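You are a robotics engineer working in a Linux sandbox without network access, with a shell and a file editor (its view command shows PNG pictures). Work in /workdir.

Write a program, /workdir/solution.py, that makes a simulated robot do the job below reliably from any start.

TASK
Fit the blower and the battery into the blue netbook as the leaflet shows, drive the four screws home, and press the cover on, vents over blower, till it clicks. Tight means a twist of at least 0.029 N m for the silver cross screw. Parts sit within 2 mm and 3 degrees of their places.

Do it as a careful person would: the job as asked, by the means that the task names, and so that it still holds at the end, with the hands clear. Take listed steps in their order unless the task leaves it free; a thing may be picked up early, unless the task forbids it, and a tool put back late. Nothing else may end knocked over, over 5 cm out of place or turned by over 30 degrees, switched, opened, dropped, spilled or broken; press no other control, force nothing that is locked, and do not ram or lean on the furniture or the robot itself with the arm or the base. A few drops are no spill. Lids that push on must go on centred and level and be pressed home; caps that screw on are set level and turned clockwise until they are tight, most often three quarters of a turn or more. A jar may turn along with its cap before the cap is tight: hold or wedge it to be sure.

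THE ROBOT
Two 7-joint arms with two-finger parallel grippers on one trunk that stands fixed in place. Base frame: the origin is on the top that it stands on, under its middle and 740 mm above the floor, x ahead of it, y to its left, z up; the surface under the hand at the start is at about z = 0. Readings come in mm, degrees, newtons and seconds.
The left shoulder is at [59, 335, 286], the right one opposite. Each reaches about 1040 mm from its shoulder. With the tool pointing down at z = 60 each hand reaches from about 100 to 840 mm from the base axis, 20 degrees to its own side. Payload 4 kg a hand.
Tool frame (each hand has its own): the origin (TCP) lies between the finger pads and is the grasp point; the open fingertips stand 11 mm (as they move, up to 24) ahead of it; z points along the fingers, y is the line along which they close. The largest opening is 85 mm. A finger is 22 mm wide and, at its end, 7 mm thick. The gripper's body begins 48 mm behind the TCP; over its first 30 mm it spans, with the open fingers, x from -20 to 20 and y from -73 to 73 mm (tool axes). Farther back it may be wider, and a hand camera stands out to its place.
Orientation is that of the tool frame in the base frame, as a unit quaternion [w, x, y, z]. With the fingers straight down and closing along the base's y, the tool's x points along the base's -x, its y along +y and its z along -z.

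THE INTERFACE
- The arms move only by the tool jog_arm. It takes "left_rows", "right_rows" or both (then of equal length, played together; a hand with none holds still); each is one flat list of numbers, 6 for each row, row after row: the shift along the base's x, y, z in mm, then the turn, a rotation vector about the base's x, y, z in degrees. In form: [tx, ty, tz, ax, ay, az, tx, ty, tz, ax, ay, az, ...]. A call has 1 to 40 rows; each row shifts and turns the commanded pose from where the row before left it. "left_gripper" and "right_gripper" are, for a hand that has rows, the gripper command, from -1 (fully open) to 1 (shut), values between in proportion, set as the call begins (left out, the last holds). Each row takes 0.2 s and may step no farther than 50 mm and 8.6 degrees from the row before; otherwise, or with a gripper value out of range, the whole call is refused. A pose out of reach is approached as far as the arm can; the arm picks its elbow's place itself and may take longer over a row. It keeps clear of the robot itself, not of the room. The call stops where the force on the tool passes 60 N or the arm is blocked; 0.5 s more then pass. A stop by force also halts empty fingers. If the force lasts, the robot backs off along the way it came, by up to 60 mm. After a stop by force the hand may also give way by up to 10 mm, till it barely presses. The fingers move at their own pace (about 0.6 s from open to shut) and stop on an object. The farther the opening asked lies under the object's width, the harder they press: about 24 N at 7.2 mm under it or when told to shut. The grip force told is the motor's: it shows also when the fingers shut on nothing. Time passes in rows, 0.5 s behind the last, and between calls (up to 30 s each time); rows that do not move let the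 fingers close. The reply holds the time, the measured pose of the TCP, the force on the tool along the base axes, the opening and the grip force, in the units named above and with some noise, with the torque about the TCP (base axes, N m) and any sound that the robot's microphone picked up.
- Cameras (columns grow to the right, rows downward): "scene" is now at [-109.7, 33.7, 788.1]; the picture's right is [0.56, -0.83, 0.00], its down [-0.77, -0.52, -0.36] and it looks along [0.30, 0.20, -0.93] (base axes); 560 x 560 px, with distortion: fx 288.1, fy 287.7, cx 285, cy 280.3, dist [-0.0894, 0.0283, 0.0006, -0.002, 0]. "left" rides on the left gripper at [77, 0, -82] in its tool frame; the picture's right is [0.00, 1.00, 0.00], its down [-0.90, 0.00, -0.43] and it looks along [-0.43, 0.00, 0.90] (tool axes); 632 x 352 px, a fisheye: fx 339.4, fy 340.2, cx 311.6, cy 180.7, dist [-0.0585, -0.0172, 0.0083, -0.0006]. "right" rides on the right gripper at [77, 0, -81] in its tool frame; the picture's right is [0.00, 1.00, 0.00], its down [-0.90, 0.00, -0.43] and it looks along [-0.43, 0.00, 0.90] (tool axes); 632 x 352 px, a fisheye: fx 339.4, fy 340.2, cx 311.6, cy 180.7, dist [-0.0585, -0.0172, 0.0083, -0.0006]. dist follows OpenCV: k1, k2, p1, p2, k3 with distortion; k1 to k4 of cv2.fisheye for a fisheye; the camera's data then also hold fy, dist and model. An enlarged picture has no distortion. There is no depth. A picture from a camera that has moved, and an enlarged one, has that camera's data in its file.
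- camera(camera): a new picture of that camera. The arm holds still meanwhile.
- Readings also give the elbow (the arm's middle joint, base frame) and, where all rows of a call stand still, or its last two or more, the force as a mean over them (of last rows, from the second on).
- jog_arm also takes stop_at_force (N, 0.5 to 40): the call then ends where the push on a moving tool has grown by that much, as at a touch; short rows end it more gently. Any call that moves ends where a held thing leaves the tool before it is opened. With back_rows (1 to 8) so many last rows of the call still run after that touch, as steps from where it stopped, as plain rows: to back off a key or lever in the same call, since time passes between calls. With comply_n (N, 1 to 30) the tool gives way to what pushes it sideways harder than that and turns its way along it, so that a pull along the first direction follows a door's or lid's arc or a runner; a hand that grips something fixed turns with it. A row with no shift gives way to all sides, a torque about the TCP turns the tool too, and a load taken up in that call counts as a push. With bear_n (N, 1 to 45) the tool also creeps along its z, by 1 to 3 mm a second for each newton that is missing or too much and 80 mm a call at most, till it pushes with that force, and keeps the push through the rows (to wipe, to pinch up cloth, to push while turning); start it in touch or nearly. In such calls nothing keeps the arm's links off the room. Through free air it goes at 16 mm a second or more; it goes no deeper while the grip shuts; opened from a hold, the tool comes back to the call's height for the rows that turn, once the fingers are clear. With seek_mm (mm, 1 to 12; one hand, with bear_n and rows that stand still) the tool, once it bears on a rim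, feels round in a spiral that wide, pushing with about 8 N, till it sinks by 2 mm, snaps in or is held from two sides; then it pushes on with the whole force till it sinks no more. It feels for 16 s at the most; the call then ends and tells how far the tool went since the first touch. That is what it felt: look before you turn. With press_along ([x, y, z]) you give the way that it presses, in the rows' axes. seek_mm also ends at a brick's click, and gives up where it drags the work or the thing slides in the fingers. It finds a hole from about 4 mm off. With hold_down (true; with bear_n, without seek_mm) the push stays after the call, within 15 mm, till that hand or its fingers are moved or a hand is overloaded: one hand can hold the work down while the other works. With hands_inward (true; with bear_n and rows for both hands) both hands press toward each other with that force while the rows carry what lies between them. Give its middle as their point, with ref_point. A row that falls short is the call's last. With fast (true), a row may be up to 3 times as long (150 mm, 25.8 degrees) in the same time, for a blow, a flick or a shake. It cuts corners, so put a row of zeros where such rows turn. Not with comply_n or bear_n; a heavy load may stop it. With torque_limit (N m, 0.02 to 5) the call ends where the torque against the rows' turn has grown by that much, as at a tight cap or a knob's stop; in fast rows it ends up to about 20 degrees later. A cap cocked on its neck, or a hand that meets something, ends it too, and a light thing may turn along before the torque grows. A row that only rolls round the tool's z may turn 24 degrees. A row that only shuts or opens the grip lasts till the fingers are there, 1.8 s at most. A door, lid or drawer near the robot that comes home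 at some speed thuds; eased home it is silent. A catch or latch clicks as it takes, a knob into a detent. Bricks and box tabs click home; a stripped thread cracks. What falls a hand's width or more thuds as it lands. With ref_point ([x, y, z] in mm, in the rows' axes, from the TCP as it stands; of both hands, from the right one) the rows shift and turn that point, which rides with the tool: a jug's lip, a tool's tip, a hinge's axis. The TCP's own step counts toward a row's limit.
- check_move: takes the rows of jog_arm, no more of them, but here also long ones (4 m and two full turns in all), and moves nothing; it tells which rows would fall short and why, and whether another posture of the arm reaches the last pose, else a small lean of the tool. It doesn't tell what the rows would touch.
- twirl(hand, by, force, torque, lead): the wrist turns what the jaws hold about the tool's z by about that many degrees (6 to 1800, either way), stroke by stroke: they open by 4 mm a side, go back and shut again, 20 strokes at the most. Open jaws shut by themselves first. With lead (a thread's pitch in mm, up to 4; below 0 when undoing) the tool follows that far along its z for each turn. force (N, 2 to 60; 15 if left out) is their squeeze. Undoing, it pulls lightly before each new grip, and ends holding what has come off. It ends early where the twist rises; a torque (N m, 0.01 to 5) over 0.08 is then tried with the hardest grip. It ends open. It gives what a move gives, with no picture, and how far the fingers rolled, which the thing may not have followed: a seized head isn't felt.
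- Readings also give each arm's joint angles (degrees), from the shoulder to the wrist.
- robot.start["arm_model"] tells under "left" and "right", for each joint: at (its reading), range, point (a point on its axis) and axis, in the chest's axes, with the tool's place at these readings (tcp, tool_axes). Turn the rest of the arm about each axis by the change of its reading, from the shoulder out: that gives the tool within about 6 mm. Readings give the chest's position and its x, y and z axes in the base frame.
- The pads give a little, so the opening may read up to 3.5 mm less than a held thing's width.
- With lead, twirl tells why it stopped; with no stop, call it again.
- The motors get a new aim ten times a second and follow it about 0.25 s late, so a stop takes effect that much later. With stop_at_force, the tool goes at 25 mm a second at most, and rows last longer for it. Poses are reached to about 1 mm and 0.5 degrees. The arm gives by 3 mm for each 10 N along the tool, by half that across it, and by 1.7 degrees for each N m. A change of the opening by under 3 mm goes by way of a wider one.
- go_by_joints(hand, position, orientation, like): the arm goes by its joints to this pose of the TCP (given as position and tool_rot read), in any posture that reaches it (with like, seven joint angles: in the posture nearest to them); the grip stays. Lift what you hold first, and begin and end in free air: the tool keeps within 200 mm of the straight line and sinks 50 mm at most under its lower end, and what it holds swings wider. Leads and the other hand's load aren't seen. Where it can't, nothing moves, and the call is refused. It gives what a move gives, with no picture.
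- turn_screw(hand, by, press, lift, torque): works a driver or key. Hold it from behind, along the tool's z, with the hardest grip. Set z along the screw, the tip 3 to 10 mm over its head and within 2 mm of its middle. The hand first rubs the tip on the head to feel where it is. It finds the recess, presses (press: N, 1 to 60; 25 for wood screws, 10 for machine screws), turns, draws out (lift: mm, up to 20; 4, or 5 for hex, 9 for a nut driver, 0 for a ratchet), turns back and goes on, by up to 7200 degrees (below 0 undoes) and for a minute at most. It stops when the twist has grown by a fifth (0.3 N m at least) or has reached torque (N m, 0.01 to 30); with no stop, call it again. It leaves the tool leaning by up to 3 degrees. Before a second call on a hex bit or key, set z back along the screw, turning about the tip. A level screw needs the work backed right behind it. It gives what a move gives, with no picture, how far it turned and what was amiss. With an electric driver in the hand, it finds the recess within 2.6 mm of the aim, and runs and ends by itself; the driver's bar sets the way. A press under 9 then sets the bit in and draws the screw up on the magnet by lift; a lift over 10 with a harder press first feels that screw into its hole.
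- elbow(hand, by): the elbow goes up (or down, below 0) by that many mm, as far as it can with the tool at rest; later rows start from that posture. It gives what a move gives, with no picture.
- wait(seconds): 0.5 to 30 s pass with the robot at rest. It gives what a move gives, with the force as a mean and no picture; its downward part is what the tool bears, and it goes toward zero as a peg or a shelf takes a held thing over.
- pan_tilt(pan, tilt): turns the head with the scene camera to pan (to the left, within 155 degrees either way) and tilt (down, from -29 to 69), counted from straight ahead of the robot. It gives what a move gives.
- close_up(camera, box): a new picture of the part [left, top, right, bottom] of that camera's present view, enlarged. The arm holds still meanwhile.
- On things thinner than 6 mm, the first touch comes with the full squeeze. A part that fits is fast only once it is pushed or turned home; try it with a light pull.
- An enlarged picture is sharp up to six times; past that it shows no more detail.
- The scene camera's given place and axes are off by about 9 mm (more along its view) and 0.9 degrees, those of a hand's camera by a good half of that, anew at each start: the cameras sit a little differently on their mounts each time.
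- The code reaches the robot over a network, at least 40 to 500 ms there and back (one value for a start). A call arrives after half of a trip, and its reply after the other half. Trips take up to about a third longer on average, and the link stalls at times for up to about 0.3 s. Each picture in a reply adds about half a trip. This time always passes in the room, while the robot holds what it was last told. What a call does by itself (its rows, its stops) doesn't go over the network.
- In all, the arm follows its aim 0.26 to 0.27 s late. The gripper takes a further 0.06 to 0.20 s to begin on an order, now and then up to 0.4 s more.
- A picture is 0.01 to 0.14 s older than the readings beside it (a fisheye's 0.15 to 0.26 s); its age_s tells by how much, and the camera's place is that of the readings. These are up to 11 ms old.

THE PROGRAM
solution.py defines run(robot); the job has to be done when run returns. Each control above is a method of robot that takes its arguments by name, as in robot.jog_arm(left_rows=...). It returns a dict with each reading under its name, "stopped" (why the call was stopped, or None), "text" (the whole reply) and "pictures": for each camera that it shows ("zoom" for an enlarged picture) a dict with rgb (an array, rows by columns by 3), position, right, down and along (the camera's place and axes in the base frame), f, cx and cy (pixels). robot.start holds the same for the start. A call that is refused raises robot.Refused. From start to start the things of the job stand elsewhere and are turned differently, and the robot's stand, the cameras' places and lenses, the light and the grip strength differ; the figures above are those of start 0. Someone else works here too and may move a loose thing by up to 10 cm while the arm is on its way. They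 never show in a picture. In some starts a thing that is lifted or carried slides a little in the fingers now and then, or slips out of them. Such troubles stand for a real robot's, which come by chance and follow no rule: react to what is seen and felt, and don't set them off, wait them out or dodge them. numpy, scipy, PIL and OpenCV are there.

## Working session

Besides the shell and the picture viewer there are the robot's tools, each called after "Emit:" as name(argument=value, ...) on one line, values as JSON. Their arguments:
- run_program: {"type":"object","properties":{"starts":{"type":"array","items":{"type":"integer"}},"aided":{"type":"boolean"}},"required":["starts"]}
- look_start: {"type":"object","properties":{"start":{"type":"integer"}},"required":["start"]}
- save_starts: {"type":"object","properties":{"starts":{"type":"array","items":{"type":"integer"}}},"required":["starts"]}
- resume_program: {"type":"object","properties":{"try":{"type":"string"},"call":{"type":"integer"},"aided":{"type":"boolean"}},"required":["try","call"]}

Start 0 reads:
t: 0.0
left_position: [445.4, 531.7, 257.4]
left_tool_rot: [0.0, 0.0, 1.0, 0.0]
left_contact_force: [-0.1, 0.4, -0.5]
left_torque: [-0.02, 0.01, 0.02]
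left_opening: 85.2
left_gripper_force: 0.1
left_joint angles: [-6.8, 20.8, 29.4, 92.5, -10.8, 69.5, -141.6]
left_elbow: [211.6, 355.6, 677.8]
right_position: [372.6, 50.6, 280.9]
right_tool_rot: [0.0, 0.0, 1.0, 0.0]
right_contact_force: [0.2, 0.3, 0.5]
right_torque: [0.0, -0.01, 0.02]
right_opening: 85.2
right_gripper_force: 0.1
right_joint angles: [50.6, 26.3, 0.2, 77.0, -0.1, 76.7, 129.7]
right_elbow: [184.7, -185.6, 662.7]
chest position: [0.1, 0.1, 285.8]
chest axes: [[1.0, 0.0, 0.0], [0.0, 1.0, 0.0], [0.0, 0.0, 1.0]]
head pan, tilt: [33.8, 68.8]
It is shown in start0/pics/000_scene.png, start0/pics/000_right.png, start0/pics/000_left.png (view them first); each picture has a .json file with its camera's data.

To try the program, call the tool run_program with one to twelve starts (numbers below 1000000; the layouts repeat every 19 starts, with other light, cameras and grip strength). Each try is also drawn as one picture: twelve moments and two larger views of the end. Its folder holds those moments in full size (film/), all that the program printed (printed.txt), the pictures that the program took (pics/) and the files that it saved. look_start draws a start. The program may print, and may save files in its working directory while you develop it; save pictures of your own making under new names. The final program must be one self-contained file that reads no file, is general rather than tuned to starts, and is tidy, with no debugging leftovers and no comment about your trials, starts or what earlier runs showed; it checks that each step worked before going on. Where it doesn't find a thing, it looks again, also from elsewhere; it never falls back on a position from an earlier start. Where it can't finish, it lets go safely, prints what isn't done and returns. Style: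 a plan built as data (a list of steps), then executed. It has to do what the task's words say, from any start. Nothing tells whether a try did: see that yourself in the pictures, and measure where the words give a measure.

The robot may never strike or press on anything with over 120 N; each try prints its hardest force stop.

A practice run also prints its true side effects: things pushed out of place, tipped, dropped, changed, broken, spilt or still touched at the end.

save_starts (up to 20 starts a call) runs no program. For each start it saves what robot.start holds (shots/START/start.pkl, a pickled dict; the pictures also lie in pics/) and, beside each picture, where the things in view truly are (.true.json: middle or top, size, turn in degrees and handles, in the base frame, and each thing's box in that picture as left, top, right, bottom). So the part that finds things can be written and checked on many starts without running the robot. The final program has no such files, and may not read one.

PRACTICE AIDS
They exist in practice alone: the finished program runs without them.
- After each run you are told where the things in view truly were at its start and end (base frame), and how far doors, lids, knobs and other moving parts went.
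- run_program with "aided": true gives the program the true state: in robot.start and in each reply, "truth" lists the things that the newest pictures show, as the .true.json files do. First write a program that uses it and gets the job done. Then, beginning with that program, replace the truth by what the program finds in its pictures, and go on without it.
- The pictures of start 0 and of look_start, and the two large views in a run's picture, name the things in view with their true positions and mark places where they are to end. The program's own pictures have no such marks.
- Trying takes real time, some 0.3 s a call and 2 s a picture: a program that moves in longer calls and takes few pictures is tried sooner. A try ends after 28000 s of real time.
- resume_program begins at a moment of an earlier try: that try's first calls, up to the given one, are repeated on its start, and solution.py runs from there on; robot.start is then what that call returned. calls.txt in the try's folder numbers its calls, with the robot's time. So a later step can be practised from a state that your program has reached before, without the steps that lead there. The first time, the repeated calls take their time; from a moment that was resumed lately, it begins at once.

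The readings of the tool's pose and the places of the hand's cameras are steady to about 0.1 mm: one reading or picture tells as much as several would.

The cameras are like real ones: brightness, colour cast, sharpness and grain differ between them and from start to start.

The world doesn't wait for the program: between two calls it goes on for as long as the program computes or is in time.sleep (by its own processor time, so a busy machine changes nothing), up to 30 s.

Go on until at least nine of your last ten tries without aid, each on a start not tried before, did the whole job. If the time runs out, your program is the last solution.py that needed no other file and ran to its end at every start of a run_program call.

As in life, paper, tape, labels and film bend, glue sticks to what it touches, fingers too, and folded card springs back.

```bash
cd /workdir; ls -laR . | head -50; cat start0/pics/*.json; nproc; free -g; python3 -V; pip list 2>/dev/null
```

```text
.:
total 16
drwxr-xr-x  4 agent agent 4096 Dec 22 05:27 .
drwxr-xr-x 22 root  root  4096 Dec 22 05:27 ..
drwxr-xr-x  2 agent agent 4096 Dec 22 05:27 pics
drwxr-xr-x  3 agent agent 4096 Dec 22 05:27 start0

./pics:
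total 8
drwxr-xr-x 2 agent agent 4096 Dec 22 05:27 .
drwxr-xr-x 4 agent agent 4096 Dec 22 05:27 ..

./start0:
total 12
drwxr-xr-x 3 agent agent 4096 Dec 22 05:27 .
drwxr-xr-x 4 agent agent 4096 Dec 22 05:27 ..
drwxr-xr-x 2 agent agent 4096 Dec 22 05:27 pics

./start0/pics:
total 972
drwxr-xr-x 2 agent agent   4096 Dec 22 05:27 .
drwxr-xr-x 3 agent agent   4096 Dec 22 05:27 ..
-rw-r--r-- 1 agent agent    265 Jan  1  1970 000_left.json
-rw-r--r-- 1 agent agent 263795 Jan  1  1970 000_left.png
-rw-r--r-- 1 agent agent    269 Jan  1  1970 000_right.json
-rw-r--r-- 1 agent agent 295757 Jan  1  1970 000_right.png
-rw-r--r-- 1 agent agent    271 Jan  1  1970 000_scene.json
-rw-r--r-- 1 agent agent 406281 Jan  1  1970 000_scene.png
{"position": [368.2, 531.4, 338.9], "right": [-0.0003, 1.0, -0.0], "down": [0.9018, 0.0002, 0.4321], "along": [0.4321, 0.0, -0.9018], "f": 339.4, "cx": 311.6, "cy": 180.7, "fy": 340.2, "dist": [-0.0585, -0.0172, 0.0083, -0.0006], "model": "fisheye", "age_s": 0.235}{"position": [296.7, 50.5, 362.1], "right": [-0.0005, 1.0, 0.0004], "down": [0.9021, 0.0003, 0.4315], "along": [0.4315, 0.0006, -0.9021], "f": 339.4, "cx": 311.6, "cy": 180.7, "fy": 340.2, "dist": [-0.0585, -0.0172, 0.0083, -0.0006], "model": "fisheye", "age_s": 0.161}{"position": [-109.7, 33.7, 788.1], "right": [0.5563, -0.831, 0.0], "down": [-0.7745, -0.5185, -0.3624], "along": [0.3011, 0.2016, -0.932], "f": 288.1, "cx": 285.0, "cy": 280.3, "fy": 287.7, "dist": [-0.0894, 0.0283, 0.0006, -0.002, 0], "model": "radial", "age_s": 0.095}2
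               total        used        free      shared  buff/cache   available
Mem:               3           0           3           0           0           3
Swap:              0           0           0
Python 3.13.15
```

View /workdir/start0/pics/000_scene.png

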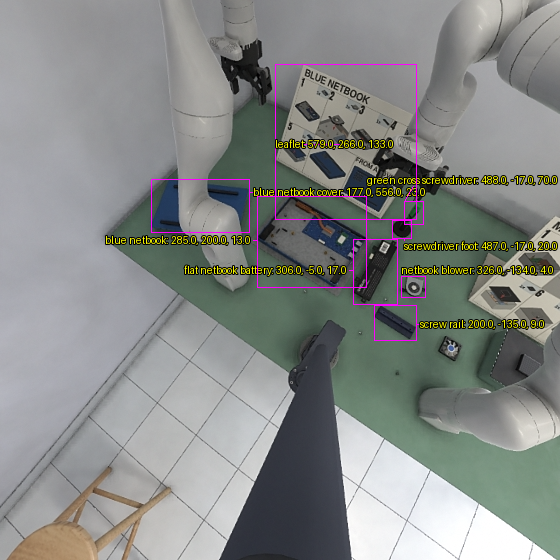

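View /workdir/start0/pics/000_right.png

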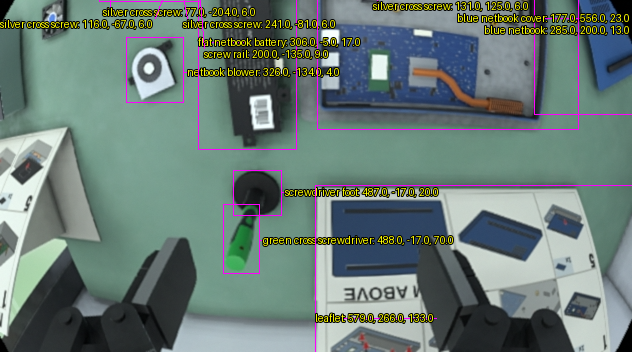

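View /workdir/start0/pics/000_left.png

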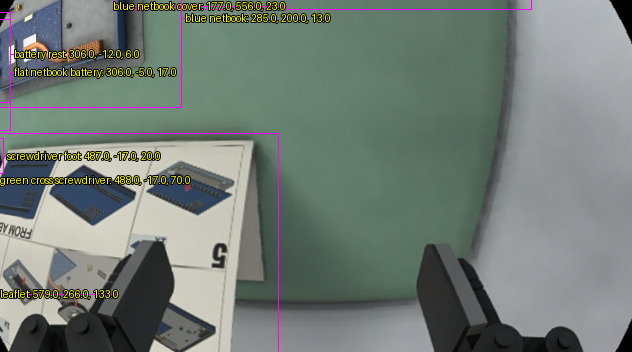

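Emit:
save_starts(starts=[0,1,2,3,4,5,6,7,8,9,10,11,12,13,14,15,16,17,18])

```text
shots/0: start.pkl, pics/000_scene.true.json, pics/000_right.true.json, pics/000_left.true.json
shots/1: start.pkl, pics/000_scene.true.json, pics/000_right.true.json, pics/000_left.true.json
shots/2: start.pkl, pics/000_scene.true.json, pics/000_right.true.json, pics/000_left.true.json
shots/3: start.pkl, pics/000_scene.true.json, pics/000_right.true.json, pics/000_left.true.json
shots/4: start.pkl, pics/000_scene.true.json, pics/000_right.true.json, pics/000_left.true.json
shots/5: start.pkl, pics/000_scene.true.json, pics/000_right.true.json, pics/000_left.true.json
shots/6: start.pkl, pics/000_scene.true.json, pics/000_right.true.json, pics/000_left.true.json
shots/7: start.pkl, pics/000_scene.true.json, pics/000_right.true.json, pics/000_left.true.json
shots/8: start.pkl, pics/000_scene.true.json, pics/000_right.true.json, pics/000_left.true.json
shots/9: start.pkl, pics/000_scene.true.json, pics/000_right.true.json, pics/000_left.true.json
shots/10: start.pkl, pics/000_scene.true.json, pics/000_right.true.json, pics/000_left.true.json
shots/11: start.pkl, pics/000_scene.true.json, pics/000_right.true.json, pics/000_left.true.json
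shots/12: start.pkl, pics/000_scene.true.json, pics/000_right.true.json, pics/000_left.true.json
shots/13: start.pkl, pics/000_scene.true.json, pics/000_right.true.json, pics/000_left.true.json
shots/14: start.pkl, pics/000_scene.true.json, pics/000_right.true.json, pics/000_left.true.json
shots/15: start.pkl, pics/000_scene.true.json, pics/000_right.true.json, pics/000_left.true.json
shots/16: start.pkl, pics/000_scene.true.json, pics/000_right.true.json, pics/000_left.true.json
shots/17: start.pkl, pics/000_scene.true.json, pics/000_right.true.json, pics/000_left.true.json
shots/18: start.pkl, pics/000_scene.true.json, pics/000_right.true.json, pics/000_left.true.json
```

```bash
cd /workdir; ls shots/0 shots/0/pics; for f in shots/0/pics/*.true.json; do echo $f; python3 -c "
import json,sys
d=json.load(open('$f'))
print(type(d))
for x in (d if isinstance(d,list) else d.items()): print(x)
"; done; python3 -c "
import pickle
d=pickle.load(open('shots/0/start.pkl','rb'))
for k,v in d.items():
    if k=='pictures':
        for c,p in v.items(): print(c,{a:(b if a!='rgb' else b.shape) for a,b in p.items()})
    else: print(k,v)
"
```

```text
shots/0:
pics
start.pkl

shots/0/pics:
000_left.json
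000_left.png
000_left.true.json
000_right.json
000_right.png
000_right.true.json
000_scene.json
000_scene.png
000_scene.true.json
shots/0/pics/000_left.true.json
<class 'dict'>
('time_s', 0.0)
('things', [{'name': 'netbook blower', 'centre': [326.0, -134.0, 4.0], 'size': [72.0, 56.0, 8.0], 'yaw': -74.0, 'tilt': 0, 'foot_top_z': [0.0, 8.0]}, {'name': 'flat netbook battery', 'centre': [306.0, -5.0, 17.0], 'size': [228.0, 66.0, 10.0], 'yaw': 3.0, 'tilt': 0, 'foot_top_z': [12.0, 22.0], 'box': [-37, 19, 10, 130]}, {'name': 'silver cross screw', 'centre': [131.0, 125.0, 6.0], 'size': [7.0, 7.0, 12.0], 'yaw': 73.0, 'tilt': 0, 'foot_top_z': [0.0, 12.0]}, {'name': 'silver cross screw', 'centre': [77.0, -204.0, 6.0], 'size': [7.0, 7.0, 12.0], 'yaw': -126.0, 'tilt': 0, 'foot_top_z': [0.0, 12.0]}, {'name': 'silver cross screw', 'centre': [241.0, -81.0, 6.0], 'size': [7.0, 7.0, 12.0], 'yaw': 109.0, 'tilt': 0, 'foot_top_z': [0.0, 12.0]}, {'name': 'silver cross screw', 'centre': [116.0, -67.0, 6.0], 'size': [7.0, 7.0, 12.0], 'yaw': 140.0, 'tilt': 0, 'foot_top_z': [0.0, 12.0]}, {'name': 'blue netbook cover', 'centre': [177.0, 556.0, 23.0], 'size': [280.0, 190.0, 14.0], 'yaw': 115.0, 'tilt': 0, 'foot_top_z': [16.0, 30.0], 'box': [113, -155, 531, 9]}, {'name': 'green cross screwdriver', 'centre': [488.0, -17.0, 70.0], 'size': [21.0, 21.0, 128.0], 'yaw': -120.0, 'tilt': 1, 'foot_top_z': [6.0, 134.0], 'box': [-40, 162, -18, 191]}, {'name': 'battery rest', 'centre': [306.0, -12.0, 6.0], 'size': [132.0, 40.0, 12.0], 'yaw': 3.0, 'tilt': 0, 'foot_top_z': [0.0, 12.0], 'box': [-33, 12, 10, 102]}, {'name': 'screwdriver foot', 'centre': [487.0, -17.0, 20.0], 'size': [60.0, 60.0, 39.0], 'yaw': -120.0, 'tilt': 0, 'foot_top_z': [0.0, 39.0], 'box': [-22, 138, 3, 173]}, {'name': 'blue netbook', 'centre':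 [285.0, 200.0, 13.0], 'size': [280.0, 190.0, 22.0], 'yaw': -90.0, 'tilt': 0, 'foot_top_z': [2.0, 24.0], 'box': [-34, -118, 181, 107]}, {'name': 'leaflet', 'centre': [579.0, 266.0, 133.0], 'size': [420.0, 193.0, 265.0], 'yaw': -91.0, 'tilt': 0, 'foot_top_z': [0.0, 265.0], 'box': [-39, 133, 278, 461]}, {'name': 'screw rail', 'centre': [200.0, -135.0, 9.0], 'size': [116.0, 40.0, 18.0], 'yaw': -90.0, 'tilt': 0, 'foot_top_z': [0.0, 18.0]}])
shots/0/pics/000_right.true.json
<class 'dict'>
('time_s', 0.0)
('things', [{'name': 'netbook blower', 'centre': [326.0, -134.0, 4.0], 'size': [72.0, 56.0, 8.0], 'yaw': -74.0, 'tilt': 0, 'foot_top_z': [0.0, 8.0], 'box': [126, 37, 183, 102]}, {'name': 'flat netbook battery', 'centre': [306.0, -5.0, 17.0], 'size': [228.0, 66.0, 10.0], 'yaw': 3.0, 'tilt': 0, 'foot_top_z': [12.0, 22.0], 'box': [198, -61, 296, 149]}, {'name': 'silver cross screw', 'centre': [131.0, 125.0, 6.0], 'size': [7.0, 7.0, 12.0], 'yaw': 73.0, 'tilt': 0, 'foot_top_z': [0.0, 12.0], 'box': [373, -103, 382, -96]}, {'name': 'silver cross screw', 'centre': [77.0, -204.0, 6.0], 'size': [7.0, 7.0, 12.0], 'yaw': -126.0, 'tilt': 0, 'foot_top_z': [0.0, 12.0], 'box': [103, -99, 118, -87]}, {'name': 'silver cross screw', 'centre': [241.0, -81.0, 6.0], 'size': [7.0, 7.0, 12.0], 'yaw': 109.0, 'tilt': 0, 'foot_top_z': [0.0, 12.0], 'box': [183, -11, 192, -4]}, {'name': 'silver cross screw', 'centre': [116.0, -67.0, 6.0], 'size': [7.0, 7.0, 12.0], 'yaw': 140.0, 'tilt': 0, 'foot_top_z': [0.0, 12.0], 'box': [198, -106, 209, -97]}, {'name': 'blue netbook cover', 'centre': [177.0, 556.0, 23.0], 'size': [280.0, 190.0, 14.0], 'yaw': 115.0, 'tilt': 0, 'foot_top_z': [16.0, 30.0], 'box': [534, -85, 658, 114]}, {'name': 'green cross screwdriver', 'centre': [488.0, -17.0, 70.0], 'size': [21.0, 21.0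, 128.0], 'yaw': -120.0, 'tilt': 1, 'foot_top_z': [6.0, 134.0], 'box': [223, 204, 259, 273]}, {'name': 'battery rest', 'centre': [306.0, -12.0, 6.0], 'size': [132.0, 40.0, 12.0], 'yaw': 3.0, 'tilt': 0, 'foot_top_z': [0.0, 12.0]}, {'name': 'screwdriver foot', 'centre': [487.0, -17.0, 20.0], 'size': [60.0, 60.0, 39.0], 'yaw': -120.0, 'tilt': 0, 'foot_top_z': [0.0, 39.0], 'box': [233, 170, 281, 215]}, {'name': 'blue netbook', 'centre': [285.0, 200.0, 13.0], 'size': [280.0, 190.0, 22.0], 'yaw': -90.0, 'tilt': 0, 'foot_top_z': [2.0, 24.0], 'box': [317, -67, 578, 129]}, {'name': 'leaflet', 'centre': [579.0, 266.0, 133.0], 'size': [420.0, 193.0, 265.0], 'yaw': -91.0, 'tilt': 0, 'foot_top_z': [0.0, 265.0], 'box': [315, 185, 646, 453]}, {'name': 'screw rail', 'centre': [200.0, -135.0, 9.0], 'size': [116.0, 40.0, 18.0], 'yaw': -90.0, 'tilt': 0, 'foot_top_z': [0.0, 18.0], 'box': [99, -56, 200, 1]}])
shots/0/pics/000_scene.true.json
<class 'dict'>
('time_s', 0.0)
('things', [{'name': 'netbook blower', 'centre': [326.0, -134.0, 4.0], 'size': [72.0, 56.0, 8.0], 'yaw': -74.0, 'tilt': 0, 'foot_top_z': [0.0, 8.0], 'box': [401, 276, 425, 297]}, {'name': 'flat netbook battery', 'centre': [306.0, -5.0, 17.0], 'size': [228.0, 66.0, 10.0], 'yaw': 3.0, 'tilt': 0, 'foot_top_z': [12.0, 22.0], 'box': [353, 239, 397, 304]}, {'name': 'silver cross screw', 'centre': [131.0, 125.0, 6.0], 'size': [7.0, 7.0, 12.0], 'yaw': 73.0, 'tilt': 0, 'foot_top_z': [0.0, 12.0]}, {'name': 'silver cross screw', 'centre': [77.0, -204.0, 6.0], 'size': [7.0, 7.0, 12.0], 'yaw': -126.0, 'tilt': 0, 'foot_top_z': [0.0, 12.0]}, {'name': 'silver cross screw', 'centre': [241.0, -81.0, 6.0], 'size': [7.0, 7.0, 12.0], 'yaw': 109.0, 'tilt': 0, 'foot_top_z': [0.0, 12.0]}, {'name': 'silver cross screw', 'centre': [116.0, -67.0, 6.0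], 'size': [7.0, 7.0, 12.0], 'yaw': 140.0, 'tilt': 0, 'foot_top_z': [0.0, 12.0]}, {'name': 'blue netbook cover', 'centre': [177.0, 556.0, 23.0], 'size': [280.0, 190.0, 14.0], 'yaw': 115.0, 'tilt': 0, 'foot_top_z': [16.0, 30.0], 'box': [151, 179, 249, 232]}, {'name': 'green cross screwdriver', 'centre': [488.0, -17.0, 70.0], 'size': [21.0, 21.0, 128.0], 'yaw': -120.0, 'tilt': 1, 'foot_top_z': [6.0, 134.0], 'box': [404, 201, 423, 224]}, {'name': 'battery rest', 'centre': [306.0, -12.0, 6.0], 'size': [132.0, 40.0, 12.0], 'yaw': 3.0, 'tilt': 0, 'foot_top_z': [0.0, 12.0]}, {'name': 'screwdriver foot', 'centre': [487.0, -17.0, 20.0], 'size': [60.0, 60.0, 39.0], 'yaw': -120.0, 'tilt': 0, 'foot_top_z': [0.0, 39.0], 'box': [392, 220, 411, 238]}, {'name': 'blue netbook', 'centre': [285.0, 200.0, 13.0], 'size': [280.0, 190.0, 22.0], 'yaw': -90.0, 'tilt': 0, 'foot_top_z': [2.0, 24.0], 'box': [257, 196, 366, 287]}, {'name': 'leaflet', 'centre': [579.0, 266.0, 133.0], 'size': [420.0, 193.0, 265.0], 'yaw': -91.0, 'tilt': 0, 'foot_top_z': [0.0, 265.0], 'box': [275, 64, 416, 219]}, {'name': 'screw rail', 'centre': [200.0, -135.0, 9.0], 'size': [116.0, 40.0, 18.0], 'yaw': -90.0, 'tilt': 0, 'foot_top_z': [0.0, 18.0], 'box': [374, 305, 416, 340]}])
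stopped None
text t: 0.0
left_position: [445.4, 531.7, 257.4]
left_tool_rot: [0.0, 0.0, 1.0, 0.0]
left_contact_force: [-0.1, 0.4, -0.5]
left_torque: [-0.02, 0.01, 0.02]
left_opening: 85.2
left_gripper_force: 0.1
left_joint angles: [-6.8, 20.8, 29.4, 92.5, -10.8, 69.5, -141.6]
left_elbow: [211.6, 355.6, 677.8]
right_position: [372.6, 50.6, 280.9]
right_tool_rot: [0.0, 0.0, 1.0, 0.0]
right_contact_force: [0.2, 0.3, 0.5]
right_torque: [0.0, -0.01, 0.02]
right_opening: 85.2
right_gripper_force: 0.1
right_joint angles: [50.6, 26.3, 0.2, 77.0, -0.1, 76.7, 129.7]
right_elbow: [184.7, -185.6, 662.7]
chest position: [0.1, 0.1, 285.8]
chest axes: [[1.0, 0.0, 0.0], [0.0, 1.0, 0.0], [0.0, 0.0, 1.0]]
head pan, tilt: [33.8, 68.8]
t 0.0
left_position [445.4, 531.7, 257.4]
left_tool_rot [0.0, 0.0, 1.0, 0.0]
left_contact_force [-0.1, 0.4, -0.5]
left_torque [-0.02, 0.01, 0.02]
left_opening 85.2
left_gripper_force 0.1
left_joint angles [-6.8, 20.8, 29.4, 92.5, -10.8, 69.5, -141.6]
left_elbow [211.6, 355.6, 677.8]
right_position [372.6, 50.6, 280.9]
right_tool_rot [0.0, 0.0, 1.0, 0.0]
right_contact_force [0.2, 0.3, 0.5]
right_torque [0.0, -0.01, 0.02]
right_opening 85.2
right_gripper_force 0.1
right_joint angles [50.6, 26.3, 0.2, 77.0, -0.1, 76.7, 129.7]
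right_elbow [184.7, -185.6, 662.7]
chest position [0.1, 0.1, 285.8]
chest axes [[1.0, 0.0, 0.0], [0.0, 1.0, 0.0], [0.0, 0.0, 1.0]]
head pan, tilt [33.8, 68.8]
scene {'position': array([-109.7,   33.7,  788.1]), 'right': array([ 0.5563, -0.831 ,  0.    ]), 'down': array([-0.7745, -0.5185, -0.3624]), 'along': array([ 0.3011,  0.2016, -0.932 ]), 'f': 288.1, 'cx': 285.0, 'cy': 280.3, 'fy': 287.7, 'dist': array([-0.0894,  0.0283,  0.0006, -0.002 ,  0.    ]), 'model': 'radial', 'age_s': 0.095, 'rgb': (560, 560, 3)}
right {'position': array([296.7,  50.5, 362.1]), 'right': array([-5.e-04,  1.e+00,  4.e-04]), 'down': array([9.021e-01, 3.000e-04, 4.315e-01]), 'along': array([ 4.315e-01,  6.000e-04, -9.021e-01]), 'f': 339.4, 'cx': 311.6, 'cy': 180.7, 'fy': 340.2, 'dist': array([-0.0585, -0.0172,  0.0083, -0.0006]), 'model': 'fisheye', 'age_s': 0.161, 'rgb': (352, 632, 3)}
left {'position': array([368.2, 531.4, 338.9]), 'right': array([-3.e-04,  1.e+00, -0.e+00]), 'down': array([9.018e-01, 2.000e-04, 4.321e-01]), 'along': array([ 0.4321,  0.    , -0.9018]), 'f': 339.4, 'cx': 311.6, 'cy': 180.7, 'fy': 340.2, 'dist': array([-0.0585, -0.0172,  0.0083, -0.0006]), 'model': 'fisheye', 'age_s': 0.235, 'rgb': (352, 632, 3)}
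arm_model {'left': {'at': [-6.79, 20.83, 29.43, 92.46, -10.76, 69.53, -141.6], 'range': [[-175.0, 175.0], [-126.0, 126.0], [-175.0, 175.0], [2.0, 145.0], [-175.0, 175.0], [-117.0, 117.0], [-175.0, 175.0]], 'point': [[60.0, 330.0, -128.3], [59.4, 335.3, 0.0], [132.9, 350.5, 196.7], [210.8, 354.2, 392.2], [367.4, 470.3, 318.2], [445.3, 531.8, 281.2], [445.4, 531.7, 113.7]], 'axis': [[0.0, 0.0, -1.0], [-0.1182, 0.993, 0.0], [0.3531, 0.042, 0.9346], [-0.559, 0.8105, 0.1748], [0.7343, 0.5818, -0.3496], [-0.6211, 0.7838, -0.0002], [0.0002, 0.0, -1.0]], 'slides': [False, False, False, False, False, False, False], 'tcp': [445.5, 531.6, -28.3], 'tool_axes': [[-1.0, 0.0001, -0.0002], [0.0001, 1.0, 0.0], [0.0002, 0.0, -1.0]]}, 'right': {'at': [50.59, 26.35, 0.24, 76.98, -0.11, 76.66, 129.65], 'range': [[-175.0, 175.0], [-126.0, 126.0], [-175.0, 175.0], [2.0, 145.0], [-175.0, 175.0], [-117.0, 117.0], [-175.0, 175.0]], 'point': [[60.0, -330.0, -128.3], [64.2, -333.4, 0.0], [128.4, -265.3, 188.6], [182.7, -189.1, 377.1], [307.2, -28.9, 329.0], [372.9, 50.6, 304.6], [372.7, 50.7, 137.1]], 'axis': [[0.0, 0.0, 1.0], [-0.7726, 0.6349, 0.0], [-0.2818, -0.3429, -0.8961], [-0.7702, 0.6378, -0.0018], [-0.6209, -0.7492, 0.2306], [-0.7699, 0.6381, 0.0001], [0.0, -0.0001, 1.0]], 'slides': [False, False, False, False, False, False, False], 'tcp': [372.7, 50.7, -4.9], 'tool_axes': [[-1.0, -0.0001, 0.0], [-0.0001, 1.0, 0.0001], [0.0, 0.0001, -1.0]]}}
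```

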